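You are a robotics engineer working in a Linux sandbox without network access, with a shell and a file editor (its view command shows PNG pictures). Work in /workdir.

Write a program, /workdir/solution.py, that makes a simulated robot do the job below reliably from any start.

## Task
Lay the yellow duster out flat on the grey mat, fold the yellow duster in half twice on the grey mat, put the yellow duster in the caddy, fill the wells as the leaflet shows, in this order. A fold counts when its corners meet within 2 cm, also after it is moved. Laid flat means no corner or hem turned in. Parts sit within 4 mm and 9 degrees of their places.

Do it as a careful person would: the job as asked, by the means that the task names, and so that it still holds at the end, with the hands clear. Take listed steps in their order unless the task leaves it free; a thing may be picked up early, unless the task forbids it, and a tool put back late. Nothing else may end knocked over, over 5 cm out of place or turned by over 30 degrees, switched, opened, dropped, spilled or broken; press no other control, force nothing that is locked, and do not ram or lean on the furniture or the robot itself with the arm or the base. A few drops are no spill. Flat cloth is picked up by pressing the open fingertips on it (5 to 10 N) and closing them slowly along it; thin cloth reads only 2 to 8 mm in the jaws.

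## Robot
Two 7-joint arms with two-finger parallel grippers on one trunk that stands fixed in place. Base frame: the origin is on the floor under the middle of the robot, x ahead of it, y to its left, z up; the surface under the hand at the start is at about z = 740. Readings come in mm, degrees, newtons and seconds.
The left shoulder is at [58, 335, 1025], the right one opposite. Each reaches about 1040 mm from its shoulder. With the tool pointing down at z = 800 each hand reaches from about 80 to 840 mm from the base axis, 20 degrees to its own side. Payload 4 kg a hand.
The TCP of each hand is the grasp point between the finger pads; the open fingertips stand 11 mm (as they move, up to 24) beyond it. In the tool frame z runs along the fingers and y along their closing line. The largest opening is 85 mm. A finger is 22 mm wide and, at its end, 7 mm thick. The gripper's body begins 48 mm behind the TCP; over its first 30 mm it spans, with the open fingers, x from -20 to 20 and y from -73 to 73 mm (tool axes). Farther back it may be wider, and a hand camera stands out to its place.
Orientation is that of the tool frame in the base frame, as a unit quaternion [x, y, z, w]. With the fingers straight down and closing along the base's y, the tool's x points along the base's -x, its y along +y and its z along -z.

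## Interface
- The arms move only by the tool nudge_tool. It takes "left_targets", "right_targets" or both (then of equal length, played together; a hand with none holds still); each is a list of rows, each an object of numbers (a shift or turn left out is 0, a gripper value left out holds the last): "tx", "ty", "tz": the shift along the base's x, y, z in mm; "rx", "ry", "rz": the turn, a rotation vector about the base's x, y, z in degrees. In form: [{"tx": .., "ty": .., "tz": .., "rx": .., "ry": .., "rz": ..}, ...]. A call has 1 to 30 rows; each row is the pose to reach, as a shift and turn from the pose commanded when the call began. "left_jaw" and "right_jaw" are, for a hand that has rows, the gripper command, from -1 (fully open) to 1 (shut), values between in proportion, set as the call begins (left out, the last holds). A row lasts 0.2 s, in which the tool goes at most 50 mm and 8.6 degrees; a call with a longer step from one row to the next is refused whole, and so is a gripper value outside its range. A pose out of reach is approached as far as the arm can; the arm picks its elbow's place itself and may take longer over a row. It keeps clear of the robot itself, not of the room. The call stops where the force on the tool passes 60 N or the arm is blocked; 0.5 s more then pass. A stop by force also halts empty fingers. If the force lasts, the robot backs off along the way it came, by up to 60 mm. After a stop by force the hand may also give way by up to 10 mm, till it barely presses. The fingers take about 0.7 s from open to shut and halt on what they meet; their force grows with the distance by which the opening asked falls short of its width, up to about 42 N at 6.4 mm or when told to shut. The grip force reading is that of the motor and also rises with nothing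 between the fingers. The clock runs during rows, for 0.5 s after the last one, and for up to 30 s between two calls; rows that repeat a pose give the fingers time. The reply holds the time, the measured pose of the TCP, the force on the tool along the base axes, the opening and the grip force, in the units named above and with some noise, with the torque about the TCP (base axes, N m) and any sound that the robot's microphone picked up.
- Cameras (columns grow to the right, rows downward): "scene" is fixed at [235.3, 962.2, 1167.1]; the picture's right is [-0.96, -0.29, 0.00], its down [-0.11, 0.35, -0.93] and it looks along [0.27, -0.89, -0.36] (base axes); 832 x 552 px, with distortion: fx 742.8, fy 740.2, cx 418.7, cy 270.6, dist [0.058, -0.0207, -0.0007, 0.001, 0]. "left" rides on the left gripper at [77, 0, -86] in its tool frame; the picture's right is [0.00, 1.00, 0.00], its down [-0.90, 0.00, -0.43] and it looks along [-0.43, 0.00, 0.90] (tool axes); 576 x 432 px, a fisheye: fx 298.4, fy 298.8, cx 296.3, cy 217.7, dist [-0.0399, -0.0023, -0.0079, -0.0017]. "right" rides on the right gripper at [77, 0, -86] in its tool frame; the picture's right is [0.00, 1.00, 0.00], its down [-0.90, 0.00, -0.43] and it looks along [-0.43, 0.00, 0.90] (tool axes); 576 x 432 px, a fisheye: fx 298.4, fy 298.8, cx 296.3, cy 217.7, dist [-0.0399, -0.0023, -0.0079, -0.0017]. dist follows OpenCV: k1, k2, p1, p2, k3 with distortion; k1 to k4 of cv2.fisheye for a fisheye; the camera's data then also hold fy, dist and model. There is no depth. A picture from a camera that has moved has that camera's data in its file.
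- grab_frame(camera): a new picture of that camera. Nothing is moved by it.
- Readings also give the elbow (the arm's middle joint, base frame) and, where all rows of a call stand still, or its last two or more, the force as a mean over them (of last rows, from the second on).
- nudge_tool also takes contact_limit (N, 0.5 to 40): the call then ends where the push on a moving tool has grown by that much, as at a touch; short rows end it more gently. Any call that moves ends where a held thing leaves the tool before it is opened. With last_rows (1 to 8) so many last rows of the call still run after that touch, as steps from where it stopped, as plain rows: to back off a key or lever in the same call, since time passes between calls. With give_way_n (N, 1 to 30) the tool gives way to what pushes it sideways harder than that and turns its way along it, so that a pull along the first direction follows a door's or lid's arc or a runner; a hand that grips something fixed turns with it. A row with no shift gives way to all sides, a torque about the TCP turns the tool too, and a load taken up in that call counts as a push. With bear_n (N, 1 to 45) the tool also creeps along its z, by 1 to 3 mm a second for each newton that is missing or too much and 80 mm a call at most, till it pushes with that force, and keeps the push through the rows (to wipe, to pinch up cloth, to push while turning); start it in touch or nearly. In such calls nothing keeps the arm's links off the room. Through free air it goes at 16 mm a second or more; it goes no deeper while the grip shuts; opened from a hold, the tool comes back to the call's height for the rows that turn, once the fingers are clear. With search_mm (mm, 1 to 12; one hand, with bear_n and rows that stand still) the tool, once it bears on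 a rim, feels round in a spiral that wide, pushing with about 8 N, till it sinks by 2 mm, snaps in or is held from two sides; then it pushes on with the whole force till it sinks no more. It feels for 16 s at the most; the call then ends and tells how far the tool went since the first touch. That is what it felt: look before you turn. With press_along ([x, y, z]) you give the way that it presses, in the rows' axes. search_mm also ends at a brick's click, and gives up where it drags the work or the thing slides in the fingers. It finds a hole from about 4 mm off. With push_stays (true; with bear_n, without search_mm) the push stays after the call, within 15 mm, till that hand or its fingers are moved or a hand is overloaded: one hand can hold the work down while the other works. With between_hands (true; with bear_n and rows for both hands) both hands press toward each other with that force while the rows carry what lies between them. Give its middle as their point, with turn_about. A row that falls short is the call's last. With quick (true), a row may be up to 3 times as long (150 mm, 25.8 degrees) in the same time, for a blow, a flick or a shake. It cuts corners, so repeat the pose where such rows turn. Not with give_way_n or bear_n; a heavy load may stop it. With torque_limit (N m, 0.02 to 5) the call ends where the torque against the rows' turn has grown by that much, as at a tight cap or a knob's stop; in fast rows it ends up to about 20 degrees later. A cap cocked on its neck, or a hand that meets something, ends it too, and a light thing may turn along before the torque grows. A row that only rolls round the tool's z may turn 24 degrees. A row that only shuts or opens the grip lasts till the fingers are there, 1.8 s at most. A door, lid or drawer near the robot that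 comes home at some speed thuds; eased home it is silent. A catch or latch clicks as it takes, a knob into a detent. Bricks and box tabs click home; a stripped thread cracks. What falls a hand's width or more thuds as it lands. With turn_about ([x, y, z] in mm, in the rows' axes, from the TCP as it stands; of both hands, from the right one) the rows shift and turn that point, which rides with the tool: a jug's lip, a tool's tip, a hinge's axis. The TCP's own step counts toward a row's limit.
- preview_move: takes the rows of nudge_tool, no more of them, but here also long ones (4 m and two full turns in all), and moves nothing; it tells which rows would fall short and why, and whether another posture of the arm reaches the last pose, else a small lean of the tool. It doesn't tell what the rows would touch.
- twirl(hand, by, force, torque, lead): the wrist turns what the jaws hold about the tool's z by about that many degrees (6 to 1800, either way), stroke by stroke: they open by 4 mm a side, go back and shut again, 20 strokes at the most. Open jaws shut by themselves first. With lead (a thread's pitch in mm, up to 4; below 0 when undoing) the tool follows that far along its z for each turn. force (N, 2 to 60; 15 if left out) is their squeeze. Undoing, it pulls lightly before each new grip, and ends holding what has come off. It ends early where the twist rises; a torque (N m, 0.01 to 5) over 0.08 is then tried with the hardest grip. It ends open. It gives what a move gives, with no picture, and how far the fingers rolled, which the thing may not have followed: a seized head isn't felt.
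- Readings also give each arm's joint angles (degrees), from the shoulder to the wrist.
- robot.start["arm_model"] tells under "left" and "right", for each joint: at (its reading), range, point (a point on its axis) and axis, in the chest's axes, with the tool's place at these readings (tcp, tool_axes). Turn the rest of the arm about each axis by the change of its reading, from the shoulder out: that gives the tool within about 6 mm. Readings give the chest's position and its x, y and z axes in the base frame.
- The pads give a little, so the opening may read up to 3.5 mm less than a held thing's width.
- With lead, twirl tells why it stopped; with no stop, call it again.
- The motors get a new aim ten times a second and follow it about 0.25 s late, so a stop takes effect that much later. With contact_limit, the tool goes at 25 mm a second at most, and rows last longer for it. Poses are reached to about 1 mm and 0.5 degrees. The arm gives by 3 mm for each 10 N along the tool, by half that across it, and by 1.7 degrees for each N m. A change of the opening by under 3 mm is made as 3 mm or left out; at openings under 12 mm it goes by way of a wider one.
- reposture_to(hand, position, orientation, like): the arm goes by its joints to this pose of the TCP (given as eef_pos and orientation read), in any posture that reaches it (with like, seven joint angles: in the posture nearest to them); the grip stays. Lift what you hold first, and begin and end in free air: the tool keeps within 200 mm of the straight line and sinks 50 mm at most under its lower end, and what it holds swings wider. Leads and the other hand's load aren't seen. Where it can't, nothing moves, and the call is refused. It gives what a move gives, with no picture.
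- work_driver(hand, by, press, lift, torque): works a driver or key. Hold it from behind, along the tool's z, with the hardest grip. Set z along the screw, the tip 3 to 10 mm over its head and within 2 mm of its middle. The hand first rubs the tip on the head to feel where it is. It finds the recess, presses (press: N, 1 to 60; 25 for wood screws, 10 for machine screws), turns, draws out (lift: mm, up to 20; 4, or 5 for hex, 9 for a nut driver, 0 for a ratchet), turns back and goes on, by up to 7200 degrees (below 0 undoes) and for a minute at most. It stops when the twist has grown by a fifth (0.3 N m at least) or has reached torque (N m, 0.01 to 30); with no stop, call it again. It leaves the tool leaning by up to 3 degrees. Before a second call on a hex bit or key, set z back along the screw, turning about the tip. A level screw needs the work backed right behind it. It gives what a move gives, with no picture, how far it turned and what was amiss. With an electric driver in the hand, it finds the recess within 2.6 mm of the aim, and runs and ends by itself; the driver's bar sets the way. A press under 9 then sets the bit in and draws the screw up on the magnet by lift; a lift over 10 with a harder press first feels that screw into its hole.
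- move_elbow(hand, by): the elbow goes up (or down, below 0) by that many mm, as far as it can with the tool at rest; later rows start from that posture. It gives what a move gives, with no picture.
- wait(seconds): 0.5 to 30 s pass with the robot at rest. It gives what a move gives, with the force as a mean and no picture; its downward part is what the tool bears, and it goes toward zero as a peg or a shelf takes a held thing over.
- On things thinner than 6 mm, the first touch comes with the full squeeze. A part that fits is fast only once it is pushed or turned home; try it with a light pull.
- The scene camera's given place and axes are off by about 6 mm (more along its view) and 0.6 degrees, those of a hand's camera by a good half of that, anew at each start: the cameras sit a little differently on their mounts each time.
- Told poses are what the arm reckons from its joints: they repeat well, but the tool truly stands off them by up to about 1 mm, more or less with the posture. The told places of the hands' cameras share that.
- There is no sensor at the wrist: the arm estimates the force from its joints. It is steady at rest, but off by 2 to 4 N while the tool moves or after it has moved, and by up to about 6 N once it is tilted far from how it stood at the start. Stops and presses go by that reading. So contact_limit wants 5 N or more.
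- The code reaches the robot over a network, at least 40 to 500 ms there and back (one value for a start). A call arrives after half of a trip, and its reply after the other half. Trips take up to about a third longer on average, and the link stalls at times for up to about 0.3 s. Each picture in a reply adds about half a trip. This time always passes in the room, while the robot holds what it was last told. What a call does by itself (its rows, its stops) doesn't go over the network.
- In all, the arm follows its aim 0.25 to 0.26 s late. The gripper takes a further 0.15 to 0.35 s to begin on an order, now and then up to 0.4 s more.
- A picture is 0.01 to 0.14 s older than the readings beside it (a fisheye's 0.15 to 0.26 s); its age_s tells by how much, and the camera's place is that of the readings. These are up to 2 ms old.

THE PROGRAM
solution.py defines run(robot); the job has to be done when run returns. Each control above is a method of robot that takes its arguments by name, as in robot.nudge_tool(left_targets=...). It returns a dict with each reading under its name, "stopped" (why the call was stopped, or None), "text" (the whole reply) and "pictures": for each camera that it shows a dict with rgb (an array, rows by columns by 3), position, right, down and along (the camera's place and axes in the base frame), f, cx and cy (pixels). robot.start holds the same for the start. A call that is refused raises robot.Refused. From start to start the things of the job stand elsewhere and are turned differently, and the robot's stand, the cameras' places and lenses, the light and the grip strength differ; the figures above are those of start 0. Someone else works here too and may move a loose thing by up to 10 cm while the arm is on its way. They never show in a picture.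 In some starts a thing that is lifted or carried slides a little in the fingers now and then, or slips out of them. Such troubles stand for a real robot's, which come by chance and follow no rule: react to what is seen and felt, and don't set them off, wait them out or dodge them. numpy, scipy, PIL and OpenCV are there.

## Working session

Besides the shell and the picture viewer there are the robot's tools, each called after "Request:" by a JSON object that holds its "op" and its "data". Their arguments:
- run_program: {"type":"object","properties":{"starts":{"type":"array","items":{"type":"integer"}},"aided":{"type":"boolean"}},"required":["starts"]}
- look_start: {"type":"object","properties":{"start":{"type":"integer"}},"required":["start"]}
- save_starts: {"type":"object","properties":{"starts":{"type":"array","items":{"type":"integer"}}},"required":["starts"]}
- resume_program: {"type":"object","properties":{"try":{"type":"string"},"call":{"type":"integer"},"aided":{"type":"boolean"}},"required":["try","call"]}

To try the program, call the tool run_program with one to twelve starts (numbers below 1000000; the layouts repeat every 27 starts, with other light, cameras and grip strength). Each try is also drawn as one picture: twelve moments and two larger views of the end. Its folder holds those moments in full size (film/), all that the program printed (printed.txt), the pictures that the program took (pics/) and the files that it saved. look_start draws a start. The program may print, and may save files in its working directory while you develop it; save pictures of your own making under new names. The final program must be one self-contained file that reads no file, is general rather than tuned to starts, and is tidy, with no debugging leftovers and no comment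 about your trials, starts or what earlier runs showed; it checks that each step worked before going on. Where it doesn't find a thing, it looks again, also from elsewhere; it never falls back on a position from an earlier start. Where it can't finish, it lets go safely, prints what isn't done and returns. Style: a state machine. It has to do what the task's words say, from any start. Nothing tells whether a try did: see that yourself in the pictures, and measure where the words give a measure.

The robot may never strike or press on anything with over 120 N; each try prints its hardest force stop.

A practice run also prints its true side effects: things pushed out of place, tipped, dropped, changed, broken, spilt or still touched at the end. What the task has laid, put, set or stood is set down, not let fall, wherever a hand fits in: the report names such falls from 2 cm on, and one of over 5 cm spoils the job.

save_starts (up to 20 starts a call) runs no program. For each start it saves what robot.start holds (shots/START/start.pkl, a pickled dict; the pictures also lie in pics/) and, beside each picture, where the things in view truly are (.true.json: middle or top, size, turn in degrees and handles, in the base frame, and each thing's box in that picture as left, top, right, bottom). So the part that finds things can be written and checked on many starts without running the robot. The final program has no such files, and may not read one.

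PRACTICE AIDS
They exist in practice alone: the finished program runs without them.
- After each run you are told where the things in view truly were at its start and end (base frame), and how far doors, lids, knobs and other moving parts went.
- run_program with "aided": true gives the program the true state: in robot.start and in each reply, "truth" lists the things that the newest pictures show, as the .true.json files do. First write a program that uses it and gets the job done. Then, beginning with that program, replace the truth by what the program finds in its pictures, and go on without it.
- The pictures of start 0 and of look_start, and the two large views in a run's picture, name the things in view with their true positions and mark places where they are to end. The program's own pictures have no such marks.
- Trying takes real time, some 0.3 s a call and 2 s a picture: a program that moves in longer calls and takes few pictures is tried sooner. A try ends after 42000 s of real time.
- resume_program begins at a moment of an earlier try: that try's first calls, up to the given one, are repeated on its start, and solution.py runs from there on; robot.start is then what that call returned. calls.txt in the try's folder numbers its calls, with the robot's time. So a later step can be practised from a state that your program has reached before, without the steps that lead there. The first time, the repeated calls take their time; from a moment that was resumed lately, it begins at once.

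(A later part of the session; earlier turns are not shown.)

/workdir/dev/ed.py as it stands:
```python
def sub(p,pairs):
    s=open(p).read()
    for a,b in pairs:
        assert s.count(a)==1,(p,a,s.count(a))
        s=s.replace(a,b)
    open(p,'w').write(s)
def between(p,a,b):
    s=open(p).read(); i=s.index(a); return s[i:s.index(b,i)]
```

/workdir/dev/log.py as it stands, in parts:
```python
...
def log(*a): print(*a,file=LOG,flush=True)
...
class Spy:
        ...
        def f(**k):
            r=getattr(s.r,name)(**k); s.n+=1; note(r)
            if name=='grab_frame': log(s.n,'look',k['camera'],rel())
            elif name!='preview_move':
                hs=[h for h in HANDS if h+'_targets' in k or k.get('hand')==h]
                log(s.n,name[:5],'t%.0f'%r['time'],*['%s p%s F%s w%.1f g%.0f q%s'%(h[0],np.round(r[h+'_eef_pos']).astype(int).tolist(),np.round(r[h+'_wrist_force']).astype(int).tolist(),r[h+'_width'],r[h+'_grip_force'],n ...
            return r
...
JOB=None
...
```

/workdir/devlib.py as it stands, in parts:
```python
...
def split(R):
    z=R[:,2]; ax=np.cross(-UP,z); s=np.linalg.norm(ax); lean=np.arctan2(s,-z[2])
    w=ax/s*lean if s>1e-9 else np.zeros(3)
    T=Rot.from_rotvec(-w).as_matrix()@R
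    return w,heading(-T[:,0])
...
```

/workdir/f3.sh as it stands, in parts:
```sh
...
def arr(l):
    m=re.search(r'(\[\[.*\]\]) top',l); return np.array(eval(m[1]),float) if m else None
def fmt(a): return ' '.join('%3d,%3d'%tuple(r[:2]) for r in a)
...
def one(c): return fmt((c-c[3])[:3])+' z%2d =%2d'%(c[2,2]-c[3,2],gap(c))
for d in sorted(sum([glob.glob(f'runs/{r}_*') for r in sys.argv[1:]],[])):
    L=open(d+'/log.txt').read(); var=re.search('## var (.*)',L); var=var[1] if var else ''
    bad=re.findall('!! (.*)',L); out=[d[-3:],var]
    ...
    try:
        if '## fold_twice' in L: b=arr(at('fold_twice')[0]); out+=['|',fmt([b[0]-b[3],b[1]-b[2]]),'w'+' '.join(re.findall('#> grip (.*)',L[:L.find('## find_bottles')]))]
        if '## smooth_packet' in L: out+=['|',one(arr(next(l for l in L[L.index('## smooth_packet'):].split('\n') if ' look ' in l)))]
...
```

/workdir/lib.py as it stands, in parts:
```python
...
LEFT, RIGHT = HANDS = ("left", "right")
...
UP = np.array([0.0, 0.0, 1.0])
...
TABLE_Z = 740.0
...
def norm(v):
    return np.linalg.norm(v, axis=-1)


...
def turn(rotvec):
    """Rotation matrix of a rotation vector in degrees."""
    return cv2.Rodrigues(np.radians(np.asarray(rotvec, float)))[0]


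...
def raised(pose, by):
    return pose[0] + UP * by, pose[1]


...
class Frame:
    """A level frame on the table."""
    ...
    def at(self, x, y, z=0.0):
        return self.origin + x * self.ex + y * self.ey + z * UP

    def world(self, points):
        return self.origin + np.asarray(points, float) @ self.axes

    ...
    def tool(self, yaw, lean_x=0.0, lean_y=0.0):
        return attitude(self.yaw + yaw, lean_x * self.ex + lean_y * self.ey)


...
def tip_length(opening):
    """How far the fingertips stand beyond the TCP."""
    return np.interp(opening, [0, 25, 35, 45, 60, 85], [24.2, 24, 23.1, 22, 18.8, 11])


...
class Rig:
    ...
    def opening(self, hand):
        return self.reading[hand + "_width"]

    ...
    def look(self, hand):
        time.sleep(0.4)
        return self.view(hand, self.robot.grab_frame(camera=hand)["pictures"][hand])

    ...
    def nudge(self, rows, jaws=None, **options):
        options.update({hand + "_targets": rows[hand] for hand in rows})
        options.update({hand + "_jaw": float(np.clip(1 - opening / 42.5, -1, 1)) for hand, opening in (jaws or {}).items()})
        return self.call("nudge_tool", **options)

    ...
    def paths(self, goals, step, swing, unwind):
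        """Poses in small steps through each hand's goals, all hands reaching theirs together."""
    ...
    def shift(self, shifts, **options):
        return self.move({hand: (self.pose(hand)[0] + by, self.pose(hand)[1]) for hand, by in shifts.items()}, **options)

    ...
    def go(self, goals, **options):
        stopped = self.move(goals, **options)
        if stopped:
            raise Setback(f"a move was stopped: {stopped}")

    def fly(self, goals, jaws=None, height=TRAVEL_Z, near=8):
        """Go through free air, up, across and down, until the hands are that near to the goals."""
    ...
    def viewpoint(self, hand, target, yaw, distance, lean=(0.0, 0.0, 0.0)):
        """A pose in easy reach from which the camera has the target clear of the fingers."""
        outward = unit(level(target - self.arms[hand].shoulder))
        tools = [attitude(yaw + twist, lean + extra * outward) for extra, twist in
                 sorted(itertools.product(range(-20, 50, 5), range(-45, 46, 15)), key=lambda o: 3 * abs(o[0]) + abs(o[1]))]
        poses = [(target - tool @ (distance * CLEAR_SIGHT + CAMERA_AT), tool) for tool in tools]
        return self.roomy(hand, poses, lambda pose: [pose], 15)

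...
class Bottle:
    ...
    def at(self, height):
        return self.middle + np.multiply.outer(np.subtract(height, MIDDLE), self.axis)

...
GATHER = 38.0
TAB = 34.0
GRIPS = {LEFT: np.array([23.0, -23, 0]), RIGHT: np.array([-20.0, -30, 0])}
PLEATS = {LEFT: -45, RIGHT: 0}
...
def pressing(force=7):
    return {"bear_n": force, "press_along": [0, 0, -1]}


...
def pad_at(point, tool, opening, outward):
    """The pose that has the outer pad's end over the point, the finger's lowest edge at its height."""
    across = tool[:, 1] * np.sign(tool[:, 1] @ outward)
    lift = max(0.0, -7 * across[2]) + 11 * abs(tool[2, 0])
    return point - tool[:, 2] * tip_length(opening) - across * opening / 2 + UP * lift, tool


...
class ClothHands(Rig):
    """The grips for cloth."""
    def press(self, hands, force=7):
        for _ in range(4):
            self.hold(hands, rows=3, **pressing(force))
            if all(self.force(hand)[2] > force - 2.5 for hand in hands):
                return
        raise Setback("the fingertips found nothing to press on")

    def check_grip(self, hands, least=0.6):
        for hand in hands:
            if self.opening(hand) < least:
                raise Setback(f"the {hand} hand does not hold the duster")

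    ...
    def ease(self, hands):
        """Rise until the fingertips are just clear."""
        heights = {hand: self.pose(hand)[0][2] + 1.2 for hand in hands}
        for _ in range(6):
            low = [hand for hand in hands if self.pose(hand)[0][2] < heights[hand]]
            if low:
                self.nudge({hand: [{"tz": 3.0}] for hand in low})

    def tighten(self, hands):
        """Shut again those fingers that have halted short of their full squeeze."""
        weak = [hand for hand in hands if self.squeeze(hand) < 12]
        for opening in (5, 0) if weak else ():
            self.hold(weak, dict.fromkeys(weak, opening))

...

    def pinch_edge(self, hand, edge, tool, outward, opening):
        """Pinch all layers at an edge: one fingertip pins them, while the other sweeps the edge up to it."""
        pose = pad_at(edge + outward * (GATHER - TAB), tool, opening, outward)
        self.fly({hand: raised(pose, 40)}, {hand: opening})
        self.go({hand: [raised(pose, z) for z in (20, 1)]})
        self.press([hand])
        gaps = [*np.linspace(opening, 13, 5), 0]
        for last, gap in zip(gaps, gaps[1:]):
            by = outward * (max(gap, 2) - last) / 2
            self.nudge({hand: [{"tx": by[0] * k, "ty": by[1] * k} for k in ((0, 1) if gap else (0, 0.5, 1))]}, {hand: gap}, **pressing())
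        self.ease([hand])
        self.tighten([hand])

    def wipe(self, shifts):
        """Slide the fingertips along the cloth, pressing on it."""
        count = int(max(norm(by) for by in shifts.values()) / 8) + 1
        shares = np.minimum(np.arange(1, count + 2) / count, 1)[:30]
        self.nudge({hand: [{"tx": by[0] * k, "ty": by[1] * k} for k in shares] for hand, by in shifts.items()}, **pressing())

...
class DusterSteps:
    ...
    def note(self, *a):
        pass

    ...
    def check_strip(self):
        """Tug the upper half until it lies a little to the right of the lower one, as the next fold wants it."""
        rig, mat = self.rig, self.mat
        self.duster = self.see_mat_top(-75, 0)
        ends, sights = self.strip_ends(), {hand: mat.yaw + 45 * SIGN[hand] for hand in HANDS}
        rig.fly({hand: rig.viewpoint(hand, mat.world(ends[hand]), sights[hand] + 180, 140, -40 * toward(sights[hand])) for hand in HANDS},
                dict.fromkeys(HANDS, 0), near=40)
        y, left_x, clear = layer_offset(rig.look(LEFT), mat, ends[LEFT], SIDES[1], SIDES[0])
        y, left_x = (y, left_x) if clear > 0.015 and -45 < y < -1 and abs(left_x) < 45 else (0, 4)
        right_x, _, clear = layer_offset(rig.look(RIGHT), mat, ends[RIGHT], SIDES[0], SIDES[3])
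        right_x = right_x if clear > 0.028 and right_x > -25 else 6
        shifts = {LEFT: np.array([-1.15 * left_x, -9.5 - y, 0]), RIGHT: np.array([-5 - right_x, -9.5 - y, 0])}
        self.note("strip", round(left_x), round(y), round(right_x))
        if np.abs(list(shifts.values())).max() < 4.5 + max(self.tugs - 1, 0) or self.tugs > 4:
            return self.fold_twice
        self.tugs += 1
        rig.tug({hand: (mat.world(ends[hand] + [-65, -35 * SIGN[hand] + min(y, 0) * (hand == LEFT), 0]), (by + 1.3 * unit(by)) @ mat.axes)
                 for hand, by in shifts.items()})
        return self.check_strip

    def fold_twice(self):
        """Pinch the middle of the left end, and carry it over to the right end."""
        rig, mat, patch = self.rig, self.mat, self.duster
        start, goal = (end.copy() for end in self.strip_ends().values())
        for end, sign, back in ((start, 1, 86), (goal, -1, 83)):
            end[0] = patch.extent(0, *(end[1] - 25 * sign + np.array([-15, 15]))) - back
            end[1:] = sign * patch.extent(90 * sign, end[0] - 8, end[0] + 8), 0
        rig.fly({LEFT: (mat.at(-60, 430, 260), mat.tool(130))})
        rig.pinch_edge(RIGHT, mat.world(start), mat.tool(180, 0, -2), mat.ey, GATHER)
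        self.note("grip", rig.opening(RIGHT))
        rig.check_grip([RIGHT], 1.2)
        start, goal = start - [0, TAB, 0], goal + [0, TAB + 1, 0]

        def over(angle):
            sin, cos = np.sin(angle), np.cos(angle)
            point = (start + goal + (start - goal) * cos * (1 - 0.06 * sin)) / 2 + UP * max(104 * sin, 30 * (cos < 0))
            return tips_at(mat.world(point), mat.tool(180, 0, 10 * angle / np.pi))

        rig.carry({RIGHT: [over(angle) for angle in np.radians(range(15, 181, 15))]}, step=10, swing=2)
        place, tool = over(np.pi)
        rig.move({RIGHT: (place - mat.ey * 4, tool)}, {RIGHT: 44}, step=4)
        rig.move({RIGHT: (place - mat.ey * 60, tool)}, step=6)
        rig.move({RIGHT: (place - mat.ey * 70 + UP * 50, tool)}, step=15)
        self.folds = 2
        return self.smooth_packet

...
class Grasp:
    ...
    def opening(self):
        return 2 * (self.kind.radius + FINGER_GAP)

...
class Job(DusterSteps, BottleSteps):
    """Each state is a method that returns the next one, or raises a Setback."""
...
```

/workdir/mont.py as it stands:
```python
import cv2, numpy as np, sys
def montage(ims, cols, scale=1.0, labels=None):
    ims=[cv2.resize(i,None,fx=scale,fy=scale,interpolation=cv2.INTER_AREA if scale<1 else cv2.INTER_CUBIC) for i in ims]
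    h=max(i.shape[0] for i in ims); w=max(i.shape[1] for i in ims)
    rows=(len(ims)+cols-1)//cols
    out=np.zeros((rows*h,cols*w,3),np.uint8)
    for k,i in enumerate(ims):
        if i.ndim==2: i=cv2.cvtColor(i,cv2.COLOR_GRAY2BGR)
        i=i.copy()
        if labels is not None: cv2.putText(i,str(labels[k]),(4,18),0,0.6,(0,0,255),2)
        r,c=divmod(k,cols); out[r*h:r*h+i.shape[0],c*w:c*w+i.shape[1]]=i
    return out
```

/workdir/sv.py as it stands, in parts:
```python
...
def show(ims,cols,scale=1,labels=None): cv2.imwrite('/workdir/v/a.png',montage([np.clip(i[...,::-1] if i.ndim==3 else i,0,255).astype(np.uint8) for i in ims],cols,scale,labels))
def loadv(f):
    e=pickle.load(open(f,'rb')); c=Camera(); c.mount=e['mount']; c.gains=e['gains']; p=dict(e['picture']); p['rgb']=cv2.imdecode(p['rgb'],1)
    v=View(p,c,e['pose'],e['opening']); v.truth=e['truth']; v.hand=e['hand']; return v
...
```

View /workdir/v/a.png

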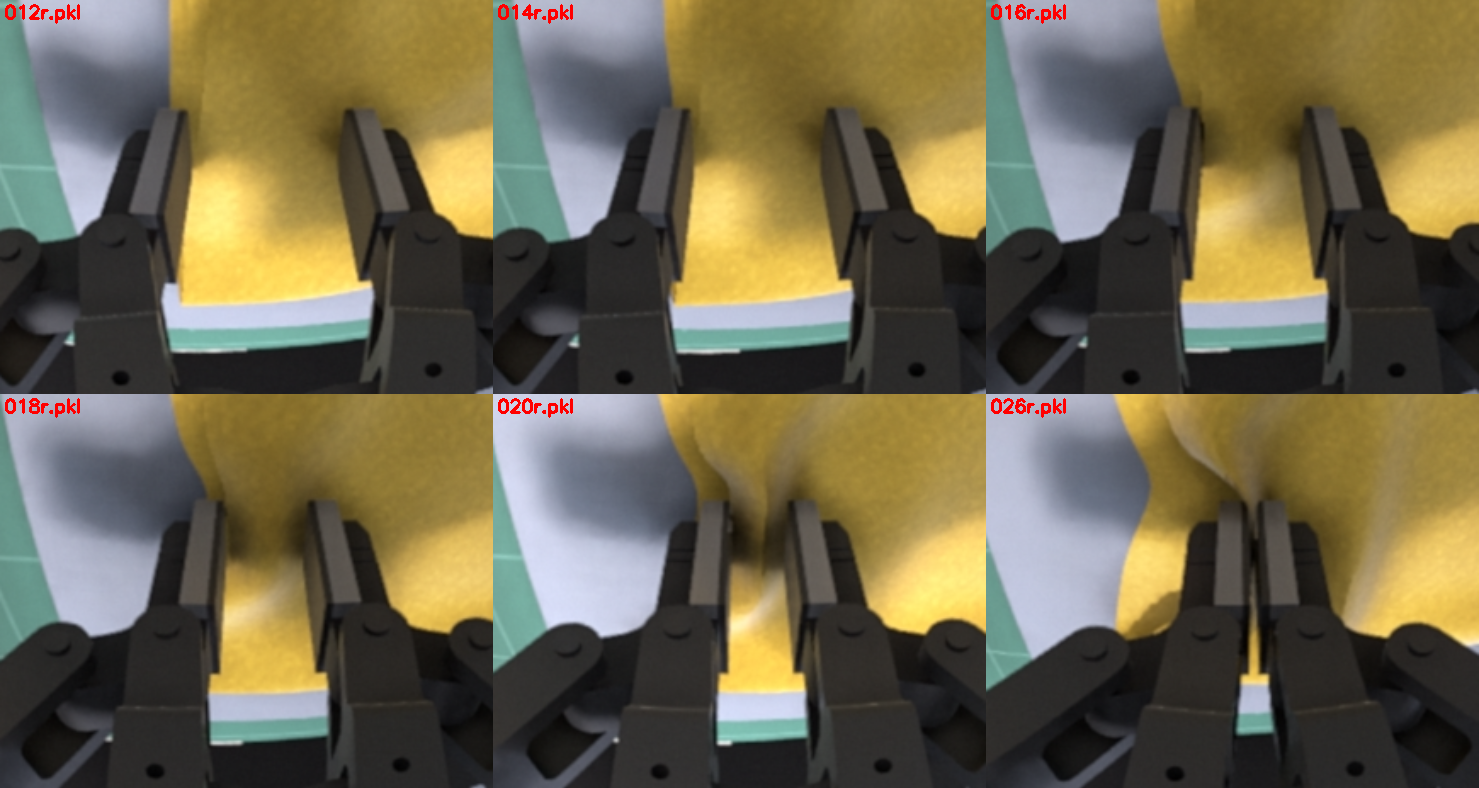

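```bash
cd /workdir && printf 'lean=3,end=14,pics=1\nlean=9,pics=1\nlean=2,beyond=4,end=12,pics=1\n' > dev/queue_412.txt; cat > q.sh <<'E'
#!/bin/bash
# q.sh RUN... : variant, grip, corners after the fold; sheet of the right camera's pictures
python - "$@" <<'P'
import sys,re
from sv import *
ims=[];lab=[]
for r in sys.argv[1:]:
  for d in sorted(glob.glob(f'runs/{r}_*')):
    L=open(d+'/log.txt').read()
    def c(s):
        if '## '+s not in L: return ''
        l=[l for l in L[L.index('## '+s):].split('\n') if '[[' in l]; l=l[min(len(l)-1,s=='smooth_packet')]
        a=np.array(eval(re.search(r'(\[\[.*\]\]) top',l)[1])); return '%s=%d'%((a-a[3])[:3,:2].tolist(),np.linalg.norm(a[:,None]-a,axis=2).max())
    print(d[5:],re.findall('## var (.*)',L),re.findall('#> grip (.*)',L),c('smooth_packet'),c('stow'),re.findall('!! (.*)',L))
    fs=sorted(glob.glob(d+'/view*r.pkl')); fs=[f for f in fs if int(f[-8:-5])>8][:6]
    fs=[fs[k] for k in (0,2,3,4,5)] if len(fs)>5 else fs[:1]
    ims+=[loadv(f).raw[190:420,140:440] for f in fs]; lab+=[d[5:8]+d[-4:]]*len(fs)
if ims: show(ims,5,1,lab)
P
E
chmod +x q.sh
```

```text
(no output)
```

Request:
{"op": "resume_program", "data": {"try": "107_start412", "call": 125, "aided": true}}

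```text
start 412: the program ran to its end; ended at 298 s after 34 calls; force stops 0; side effects: none; picture: runs/109_start412/film.png
truly, at the start (base frame, mm): yellow duster middle [687.0, -351.0, 741.0], its own corners [[878.0, -463.0, 741.0], [801.0, -171.0, 742.0], [506.0, -242.0, 741.0], [583.0, -535.0, 740.0]], 100% lying open; grey mat top [482.0, -50.0, 744.0], turned -92.0 degrees; caddy top [437.0, 276.0, 746.0], turned -91.0 degrees; caddy middle [486.0, 275.0, 755.0], turned -91.0 degrees; silver paint bottle middle [515.0, 438.0, 783.0], turned -90.0 degrees; gold paint bottle middle [584.0, 473.0, 783.0], turned -135.0 degrees; black paint bottle middle [482.0, 582.0, 755.0], turned -178.0 degrees; white glue bottle middle [464.0, 429.0, 792.0], turned 159.0 degrees; red paint dauber middle [337.0, 417.0, 776.0], turned -123.0 degrees; blue paint dauber middle [340.0, 508.0, 776.0], turned 118.0 degrees; green paint dauber middle [662.0, 419.0, 751.0], turned 90.0 degrees; orange paint dauber middle [402.0, 527.0, 776.0], turned 140.0 degrees; bottle board middle [480.0, 470.0, 743.0], turned -90.0 degrees; caddy leaflet middle [795.0, 300.0, 873.0], turned -88.0 degrees; grey mat middle [482.0, -50.0, 742.0], turned -92.0 degrees
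truly, at the end (base frame, mm): yellow duster middle [416.0, -115.0, 750.0], its own corners [[478.0, -218.0, 745.0], [478.0, -127.0, 760.0], [429.0, -15.0, 754.0], [480.0, -200.0, 745.0]], 31% lying open; grey mat top [482.0, -50.0, 744.0], turned -92.0 degrees; caddy top [437.0, 276.0, 746.0], turned -91.0 degrees; caddy middle [486.0, 275.0, 755.0], turned -91.0 degrees; silver paint bottle middle [515.0, 438.0, 783.0], turned -90.0 degrees; gold paint bottle middle [584.0, 473.0, 783.0], turned -135.0 degrees; black paint bottle middle [482.0, 582.0, 755.0], turned -178.0 degrees; white glue bottle middle [464.0, 429.0, 792.0], turned 159.0 degrees; red paint dauber middle [337.0, 417.0, 776.0], turned -123.0 degrees; blue paint dauber middle [340.0, 508.0, 776.0], turned 118.0 degrees; green paint dauber middle [662.0, 419.0, 751.0], turned 90.0 degrees; orange paint dauber middle [402.0, 527.0, 776.0], turned 140.0 degrees; grey mat middle [482.0, -50.0, 742.0], turned -92.0 degrees
smooth_packet: the duster is not folded twice
```

Request:
{"op": "resume_program", "data": {"try": "107_start412", "call": 125, "aided": true}}

```text
start 412: the program ran to its end; ended at 269 s after 24 calls; force stops 0; side effects: sk cloth is still touched; picture: runs/110_start412/film.png
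truly, at the start (base frame, mm): yellow duster middle [687.0, -351.0, 741.0], its own corners [[878.0, -463.0, 741.0], [801.0, -171.0, 742.0], [506.0, -242.0, 741.0], [583.0, -535.0, 740.0]], 100% lying open; grey mat top [482.0, -50.0, 744.0], turned -92.0 degrees; caddy top [437.0, 276.0, 746.0], turned -91.0 degrees; caddy middle [486.0, 275.0, 755.0], turned -91.0 degrees; silver paint bottle middle [515.0, 438.0, 783.0], turned -90.0 degrees; gold paint bottle middle [584.0, 473.0, 783.0], turned -135.0 degrees; black paint bottle middle [482.0, 582.0, 755.0], turned -178.0 degrees; white glue bottle middle [464.0, 429.0, 792.0], turned 159.0 degrees; red paint dauber middle [337.0, 417.0, 776.0], turned -123.0 degrees; blue paint dauber middle [340.0, 508.0, 776.0], turned 118.0 degrees; green paint dauber middle [662.0, 419.0, 751.0], turned 90.0 degrees; orange paint dauber middle [402.0, 527.0, 776.0], turned 140.0 degrees; bottle board middle [480.0, 470.0, 743.0], turned -90.0 degrees; caddy leaflet middle [795.0, 300.0, 873.0], turned -88.0 degrees; grey mat middle [482.0, -50.0, 742.0], turned -92.0 degrees
truly, at the end (base frame, mm): yellow duster middle [412.0, -57.0, 747.0], its own corners [[476.0, -216.0, 745.0], [483.0, 81.0, 745.0], [476.0, 90.0, 745.0], [480.0, -200.0, 745.0]], 50% lying open; grey mat top [482.0, -50.0, 744.0], turned -92.0 degrees; caddy top [437.0, 276.0, 746.0], turned -91.0 degrees; caddy middle [486.0, 275.0, 755.0], turned -91.0 degrees; silver paint bottle middle [515.0, 438.0, 783.0], turned -90.0 degrees; gold paint bottle middle [584.0, 473.0, 783.0], turned -135.0 degrees; black paint bottle middle [482.0, 582.0, 755.0], turned -178.0 degrees; white glue bottle middle [464.0, 429.0, 792.0], turned 159.0 degrees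; red paint dauber middle [337.0, 417.0, 776.0], turned -123.0 degrees; blue paint dauber middle [340.0, 508.0, 776.0], turned 118.0 degrees; green paint dauber middle [662.0, 419.0, 751.0], turned 90.0 degrees; orange paint dauber middle [402.0, 527.0, 776.0], turned 140.0 degrees; grey mat middle [482.0, -50.0, 742.0], turned -92.0 degrees; bottle board middle [480.0, 470.0, 743.0], turned -90.0 degrees; caddy leaflet middle [795.0, 300.0, 873.0], turned -88.0 degrees
fold_twice: the right hand does not hold the duster
```

Request:
{"op": "resume_program", "data": {"try": "107_start412", "call": 125, "aided": true}}

```text
start 412: the program ran to its end; ended at 276 s after 26 calls; force stops 0; side effects: sk cloth is still touched; picture: runs/111_start412/film.png
truly, at the start (base frame, mm): yellow duster middle [687.0, -351.0, 741.0], its own corners [[878.0, -463.0, 741.0], [801.0, -171.0, 742.0], [506.0, -242.0, 741.0], [583.0, -535.0, 740.0]], 100% lying open; grey mat top [482.0, -50.0, 744.0], turned -92.0 degrees; caddy top [437.0, 276.0, 746.0], turned -91.0 degrees; caddy middle [486.0, 275.0, 755.0], turned -91.0 degrees; silver paint bottle middle [515.0, 438.0, 783.0], turned -90.0 degrees; gold paint bottle middle [584.0, 473.0, 783.0], turned -135.0 degrees; black paint bottle middle [482.0, 582.0, 755.0], turned -178.0 degrees; white glue bottle middle [464.0, 429.0, 792.0], turned 159.0 degrees; red paint dauber middle [337.0, 417.0, 776.0], turned -123.0 degrees; blue paint dauber middle [340.0, 508.0, 776.0], turned 118.0 degrees; green paint dauber middle [662.0, 419.0, 751.0], turned 90.0 degrees; orange paint dauber middle [402.0, 527.0, 776.0], turned 140.0 degrees; bottle board middle [480.0, 470.0, 743.0], turned -90.0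 degrees; caddy leaflet middle [795.0, 300.0, 873.0], turned -88.0 degrees; grey mat middle [482.0, -50.0, 742.0], turned -92.0 degrees
truly, at the end (base frame, mm): yellow duster middle [413.0, -56.0, 747.0], its own corners [[478.0, -214.0, 745.0], [485.0, 83.0, 745.0], [478.0, 91.0, 745.0], [480.0, -201.0, 745.0]], 50% lying open; grey mat top [482.0, -51.0, 744.0], turned -92.0 degrees; caddy top [437.0, 276.0, 746.0], turned -91.0 degrees; caddy middle [486.0, 275.0, 755.0], turned -91.0 degrees; silver paint bottle middle [515.0, 438.0, 783.0], turned -90.0 degrees; gold paint bottle middle [584.0, 473.0, 783.0], turned -135.0 degrees; black paint bottle middle [482.0, 582.0, 755.0], turned -178.0 degrees; white glue bottle middle [464.0, 429.0, 792.0], turned 159.0 degrees; red paint dauber middle [337.0, 417.0, 776.0], turned -123.0 degrees; blue paint dauber middle [340.0, 508.0, 776.0], turned 118.0 degrees; green paint dauber middle [662.0, 419.0, 751.0], turned 90.0 degrees; orange paint dauber middle [402.0, 527.0, 776.0], turned 140.0 degrees; grey mat middle [482.0, -51.0, 742.0], turned -92.0 degrees; bottle board middle [480.0, 470.0, 743.0], turned -90.0 degrees; caddy leaflet middle [795.0, 300.0, 873.0], turned -88.0 degrees
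fold_twice: the right hand does not hold the duster
```

```bash
cd /workdir; ./q.sh 109 110 111
```

```text
109_start412 ['lean=3,end=14,pics=1'] ['2.0'] [[-1, -18], [-4, 72], [-56, 183]]=208  ['smooth_packet the duster is not folded twice']
110_start412 ['lean=9,pics=1'] ['0.0']   ['fold_twice the right hand does not hold the duster']
111_start412 ['lean=2,beyond=4,end=12,pics=1'] ['0.0']   ['fold_twice the right hand does not hold the duster']
```

View /workdir/v/a.png

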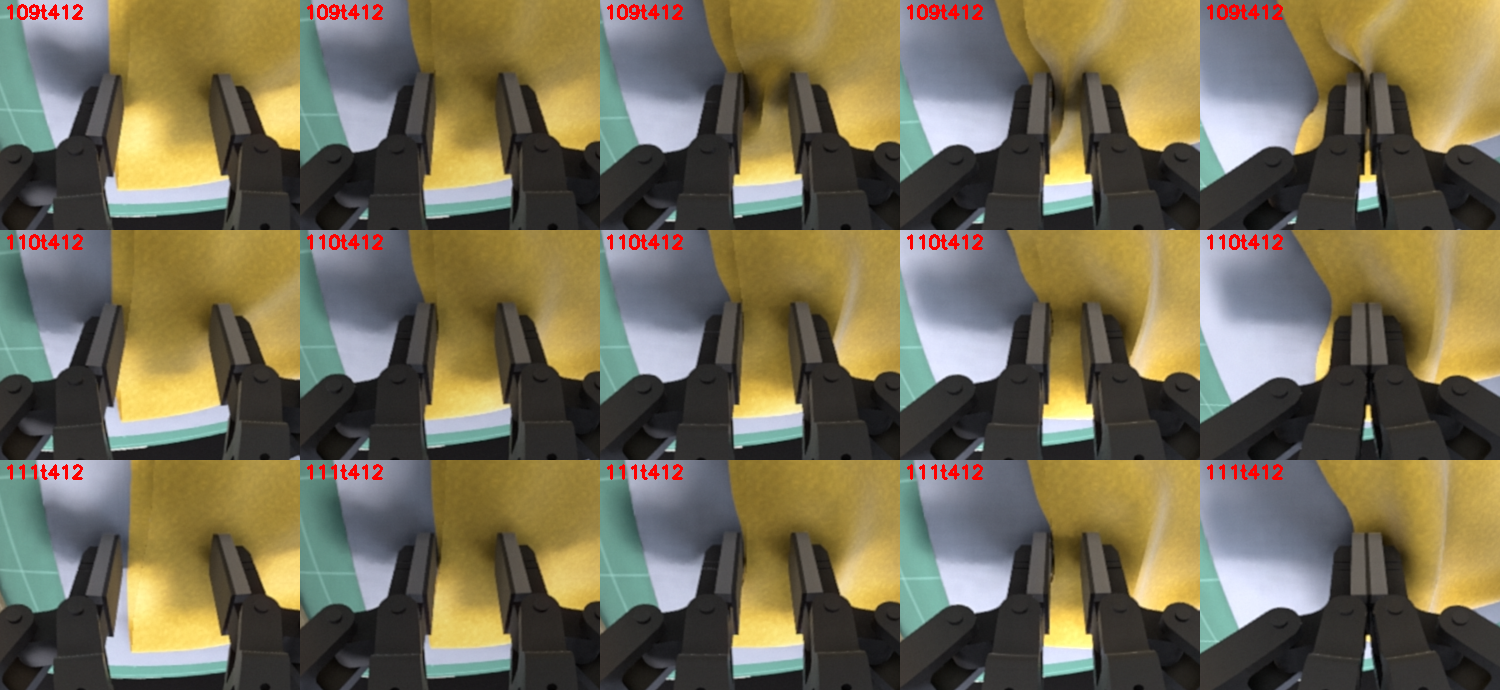

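```bash
cd /workdir && printf 'lean=2.5,end=6,gather=64,beyond=4,steps=8,pics=1\nlean=2.5,end=5,gather=52,beyond=4,steps=6,pics=1\n' > dev/queue_412.txt; sed -i 's/fs=\[f for f in fs if int(f\[-8:-5\])>8\]\[:6\]/g=int(re.findall(r"(\\d+) look right",L[:L.find("#> grip")])[-1]); fs=[f for f in fs if 8<int(f[-8:-5])<=g]/; s/for k in (0,2,3,4,5)/for k in (0,-6+(len(fs)<8)*2,-3,-2,-1)/' q.sh
```

```text
(no output)
```

Request:
{"op": "resume_program", "data": {"try": "107_start412", "call": 125, "aided": true}}

```text
start 412: the program ran to its end; ended at 332 s after 58 calls; force stops 0; side effects: none; picture: runs/112_start412/film.png
truly, at the start (base frame, mm): yellow duster middle [687.0, -351.0, 741.0], its own corners [[878.0, -463.0, 741.0], [801.0, -171.0, 742.0], [506.0, -242.0, 741.0], [583.0, -535.0, 740.0]], 100% lying open; grey mat top [482.0, -50.0, 744.0], turned -92.0 degrees; caddy top [437.0, 276.0, 746.0], turned -91.0 degrees; caddy middle [486.0, 275.0, 755.0], turned -91.0 degrees; silver paint bottle middle [515.0, 438.0, 783.0], turned -90.0 degrees; gold paint bottle middle [584.0, 473.0, 783.0], turned -135.0 degrees; black paint bottle middle [482.0, 582.0, 755.0], turned -178.0 degrees; white glue bottle middle [464.0, 429.0, 792.0], turned 159.0 degrees; red paint dauber middle [337.0, 417.0, 776.0], turned -123.0 degrees; blue paint dauber middle [340.0, 508.0, 776.0], turned 118.0 degrees; green paint dauber middle [662.0, 419.0, 751.0], turned 90.0 degrees; orange paint dauber middle [402.0, 527.0, 776.0], turned 140.0 degrees; bottle board middle [480.0, 470.0, 743.0], turned -90.0 degrees; caddy leaflet middle [795.0, 300.0, 873.0], turned -88.0 degrees; grey mat middle [482.0, -50.0, 742.0], turned -92.0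 degrees
truly, at the end (base frame, mm): yellow duster middle [413.0, -137.0, 749.0], its own corners [[477.0, -225.0, 745.0], [477.0, -222.0, 746.0], [470.0, -134.0, 756.0], [481.0, -202.0, 745.0]], 27% lying open; grey mat top [482.0, -50.0, 744.0], turned -92.0 degrees; caddy top [437.0, 276.0, 746.0], turned -91.0 degrees; caddy middle [486.0, 275.0, 755.0], turned -91.0 degrees; silver paint bottle middle [515.0, 438.0, 783.0], turned -90.0 degrees; gold paint bottle middle [584.0, 473.0, 783.0], turned -135.0 degrees; black paint bottle middle [482.0, 582.0, 755.0], turned -178.0 degrees; white glue bottle middle [464.0, 429.0, 792.0], turned 159.0 degrees; red paint dauber middle [337.0, 417.0, 776.0], turned -123.0 degrees; blue paint dauber middle [340.0, 508.0, 776.0], turned 118.0 degrees; green paint dauber middle [662.0, 419.0, 751.0], turned 90.0 degrees; orange paint dauber middle [402.0, 527.0, 776.0], turned 140.0 degrees; grey mat middle [482.0, -50.0, 742.0], turned -92.0 degrees
```

Request:
{"op": "resume_program", "data": {"try": "107_start412", "call": 125, "aided": true}}

```text
start 412: the program ran to its end; ended at 327 s after 52 calls; force stops 0; side effects: none; picture: runs/113_start412/film.png
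truly, at the start (base frame, mm): yellow duster middle [687.0, -351.0, 741.0], its own corners [[878.0, -463.0, 741.0], [801.0, -171.0, 742.0], [506.0, -242.0, 741.0], [583.0, -535.0, 740.0]], 100% lying open; grey mat top [482.0, -50.0, 744.0], turned -92.0 degrees; caddy top [437.0, 276.0, 746.0], turned -91.0 degrees; caddy middle [486.0, 275.0, 755.0], turned -91.0 degrees; silver paint bottle middle [515.0, 438.0, 783.0], turned -90.0 degrees; gold paint bottle middle [584.0, 473.0, 783.0], turned -135.0 degrees; black paint bottle middle [482.0, 582.0, 755.0], turned -178.0 degrees; white glue bottle middle [464.0, 429.0, 792.0], turned 159.0 degrees; red paint dauber middle [337.0, 417.0, 776.0], turned -123.0 degrees; blue paint dauber middle [340.0, 508.0, 776.0], turned 118.0 degrees; green paint dauber middle [662.0, 419.0, 751.0], turned 90.0 degrees; orange paint dauber middle [402.0, 527.0, 776.0], turned 140.0 degrees; bottle board middle [480.0, 470.0, 743.0], turned -90.0 degrees; caddy leaflet middle [795.0, 300.0, 873.0], turned -88.0 degrees; grey mat middle [482.0, -50.0, 742.0], turned -92.0 degrees
truly, at the end (base frame, mm): yellow duster middle [413.0, -131.0, 748.0], its own corners [[481.0, -216.0, 745.0], [483.0, -205.0, 746.0], [480.0, -199.0, 755.0], [480.0, -202.0, 745.0]], 28% lying open; grey mat top [482.0, -51.0, 744.0], turned -92.0 degrees; caddy top [437.0, 276.0, 746.0], turned -91.0 degrees; caddy middle [486.0, 275.0, 755.0], turned -91.0 degrees; silver paint bottle middle [515.0, 438.0, 783.0], turned -90.0 degrees; gold paint bottle middle [584.0, 473.0, 783.0], turned -135.0 degrees; black paint bottle middle [482.0, 582.0, 755.0], turned -178.0 degrees; white glue bottle middle [464.0, 429.0, 792.0], turned 159.0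 degrees; red paint dauber middle [337.0, 417.0, 776.0], turned -123.0 degrees; blue paint dauber middle [340.0, 508.0, 776.0], turned 118.0 degrees; green paint dauber middle [662.0, 419.0, 751.0], turned 90.0 degrees; orange paint dauber middle [402.0, 527.0, 776.0], turned 140.0 degrees; grey mat middle [482.0, -51.0, 742.0], turned -92.0 degrees
```

```bash
cd /workdir; ./q.sh 112 113
```

```text
112_start412 ['lean=2.5,end=6,gather=64,beyond=4,steps=8,pics=1'] ['2.3'] [[-2, -17], [-2, -12], [-14, 74]]=92 [[-3, -24], [-3, -21], [-13, 67]]=92 []
113_start412 ['lean=2.5,end=5,gather=52,beyond=4,steps=6,pics=1'] ['3.6'] [[2, -13], [3, -2], [-1, 10]]=31 [[2, -14], [3, -3], [0, 3]]=19 []
```

View /workdir/v/a.png

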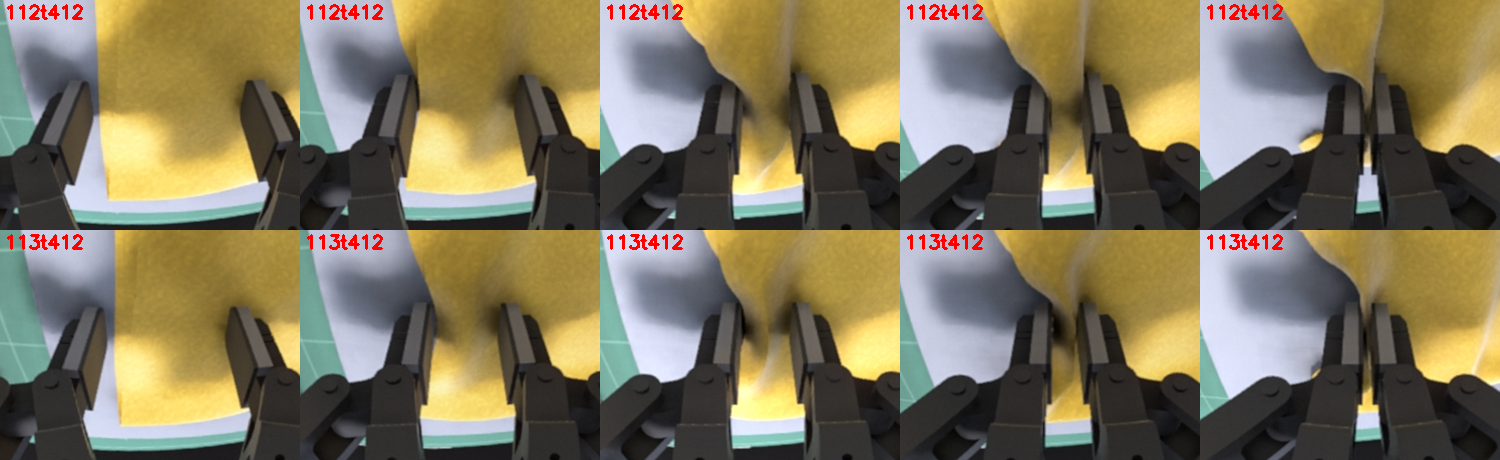

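```bash
cd /workdir && cp -r src dev/src_107 && python - <<'E'
exec(open('dev/ed.py').read())
p='src/h_cloth.py'
s=open(p).read()
a=s.index('    def pinch_edge('); b=s.index('    def wipe(')
s=s[:a]+'''    def sweep_edge(self, hand, edge, tool, outward):
        """Pinch all layers at an edge: one fingertip pins them, while the other sweeps the edge up to it.

        The hand leans outward more and more, which keeps the sweeping fingertip down on the mat.
        """
        gaps, axis = [*np.linspace(SWEEP, 13, 6), 0], np.cross(outward, UP)
        lean = (SWEEP_LEANS[1] - SWEEP_LEANS[0]) / (len(gaps) - 1)
        pose = pad_at(edge + outward * (SWEEP - TAB), turn(-SWEEP_LEANS[0] * axis) @ tool, SWEEP, outward)
        self.fly({hand: raised(pose, 40)}, {hand: SWEEP}, TABLE_Z + (60 if norm(self.pose(hand)[0] - pose[0]) < 80 else 140))
        self.go({hand: [raised(pose, z) for z in (20, 2)]})
        self.press([hand])
        for last, gap in zip(gaps, gaps[1:]):
            by = outward * ((max(gap, 2) - last) / 2 + np.radians(lean) * tip_length(gap))
            step = dict(zip(("tx", "ty", "rx", "ry"), [*by[:2], *(-lean * axis[:2])]))
            self.nudge({hand: [{key: k * step[key] for key in step} for k in ((0, 1) if gap else (0, 0.5, 1))]}, {hand: gap}, **pressing())
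        self.ease([hand])
        self.tighten([hand])

'''+s[b:]
open(p,'w').write(s)
sub(p,[('TAB = 34.0\n','SWEEP, TAB, SWEEP_LEANS = 50.0, 46.0, (2.5, 5.0)\n'),
('''        rig.pinch_edge(RIGHT, mat.world(start), mat.tool(180, 0, -2), mat.ey, GATHER)
        self.note("grip", rig.opening(RIGHT))
        rig.check_grip([RIGHT], 1.2)
        start, goal = start - [0, TAB, 0], goal + [0, TAB + 1, 0]
''','''        for last in (False, False, True):
            rig.sweep_edge(RIGHT, mat.world(start), mat.tool(180), mat.ey)
            self.note("grip", rig.opening(RIGHT))
            if last or rig.opening(RIGHT) > 2.9:
                break
            rig.shift({RIGHT: mat.ey * SWEEP / 2}, jaws={RIGHT: SWEEP}, step=6)
        rig.check_grip([RIGHT], 1.2)
        start, goal = start - [0, TAB, 0], goal + [0, TAB - 4, 0]
'''),
('-9.5 - y, 0]), RIGHT: np.array([-5 - right_x, -9.5 - y, 0])','-7 - y, 0]), RIGHT: np.array([-5 - right_x, -7 - y, 0])'),
('mat.tool(180, 0, 10 * angle / np.pi))','mat.tool(180, 0, 15 * angle / np.pi - 5))'),
])
E
python - <<'E'
from lib import *
m=Frame([500,0,744],0)
print(m.tool(180,0,-5)[:,2], (turn(-5*np.cross(m.ey,UP))@m.tool(180))[:,2])
E
cat > dev/x9.py <<'E'
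_sw=ClothHands.sweep_edge
def sweep_edge(self,hand,edge,tool,outward):
    mat=JOB.mat
    self.fly({LEFT:self.viewpoint(LEFT,mat.at(-60,120),270,290,-40*mat.ey)},{LEFT:0},near=40); self.look(LEFT)
    _sw(self,hand,edge,tool,outward); self.look(RIGHT); self.look(LEFT)
ClothHands.sweep_edge=sweep_edge
_carry=ClothHands.carry
def carry(self,paths,**o):
    if JOB.folds==1:
        for part in (paths[RIGHT][:4],paths[RIGHT][4:]):
            _carry(self,{RIGHT:part},**o); self.look(LEFT)
    else: _carry(self,paths,**o)
ClothHands.carry=carry
MOST_SETBACKS=2
_rec=Job.recovery
Job.recovery=lambda self: None if self.folds==2 else _rec(self)
Job.find_bottles=lambda self: None
E
python build.py dev/log.py dev/x9.py && python -c "exec(open('dev/_smoke.py').read())" | tail -3; cat dev/_smoke.py | head -30
```

```text
[-5.33675007e-18 -8.71557427e-02 -9.96194698e-01] [-5.33675007e-18 -8.71557427e-02 -9.96194698e-01]
25 check_stowed!the duster does not lie folded in the caddy
Not done: lay the duster flat; put it in the caddy; put the silver paint in its well; put the gold paint in its well; put the black paint in its well; put the glue in its well; put the red dauber in its well; put the blue dauber in its well; put the green dauber in its well; put the orange dauber in its well
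26 check_stowed!the duster does not lie folded in the caddy
import sys; sys.path.insert(0,'/workdir/dev')
from sv import *; import lib,mock
def fake(self,views,frame,xs,ys,z=1.0):
    P=np.array(SHAPE,float); o=np.concatenate([np.linspace(a,b,400) for a,b in zip(P,np.roll(P,-1,0))]); o=np.c_[o[:,:2],np.full(len(o),z)]
    self.outline=self.edge=o; self.is_edge=np.ones(len(o),bool); self.frame=frame; self.area=cv2.contourArea(np.float32(o[:,:2]))
    c,s,a=cv2.minAreaRect(np.float32(o[:,:2])); self.centre=np.array([*c,z]); self.yaw=wrap(4*a)/4; self.size=np.ptp(o@toward(self.yaw)),np.ptp(o@toward(self.yaw+90))
lib.Patch.__init__=fake
box=lambda x0,x1,y0,y1:[[x1,y0],[x1,y1],[x0,y1],[x0,y0]]
for f in surveys():
    T=pickle.load(open(f,'rb'))['truth']; s=int(f.split('start')[1].split('/')[0])%27
    m=mock.Mock(lib,s); j=Job(m); j.mat=tframe(T); out=[]; j.caddy=tframe(T,'caddy',770); j.see_caddy=lambda:[Evidence(j.rig.look(LEFT))]; lib.SEQ=s%2
    for h in HANDS: j.rig.repose(h,(j.mat.at(-80, SIGN[h] * 290, 240), j.mat.tool(180 - SIGN[h] * 50)))
    C=j.mat.local(T['yellow duster']['own_corners']); e=unit(C[1]-C[2]); n=np.cross(e,UP); C[0]=C[1]+n*300; C[3]=C[2]+n*300
    H=np.clip(j.mat.origin[0]-580,0,24)
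    for name,SHAPE in (('find_duster',C),('lay_flat',C),('check_flat',box(-148,150,-150,150)),('stretch',box(-148,150,-100,170)),('stretch',box(-148,150,-168,130)),('untuck',box(-148,150,-150,150)),('fold_once',box(-148,150,-150,150)),('check_strip',box(-150-H,-H,-150,150)),('fold_twice',box(-150-H,-H,-150,150)),('smooth_packet',box(-150,0,-60,90)),('stow',box(-150,0,-60,90)),('check_stowed',C),('recover_duster',C),('finish',C)):
        m.minslack=99
        try: getattr(j,name)()
        except Setback as e: out.append(f'{name}!{e}')
        if m.minslack<0: out.append(f'{name}:{m.minslack:.0f} {m.worst}')
    if out: print(s,*out)
```

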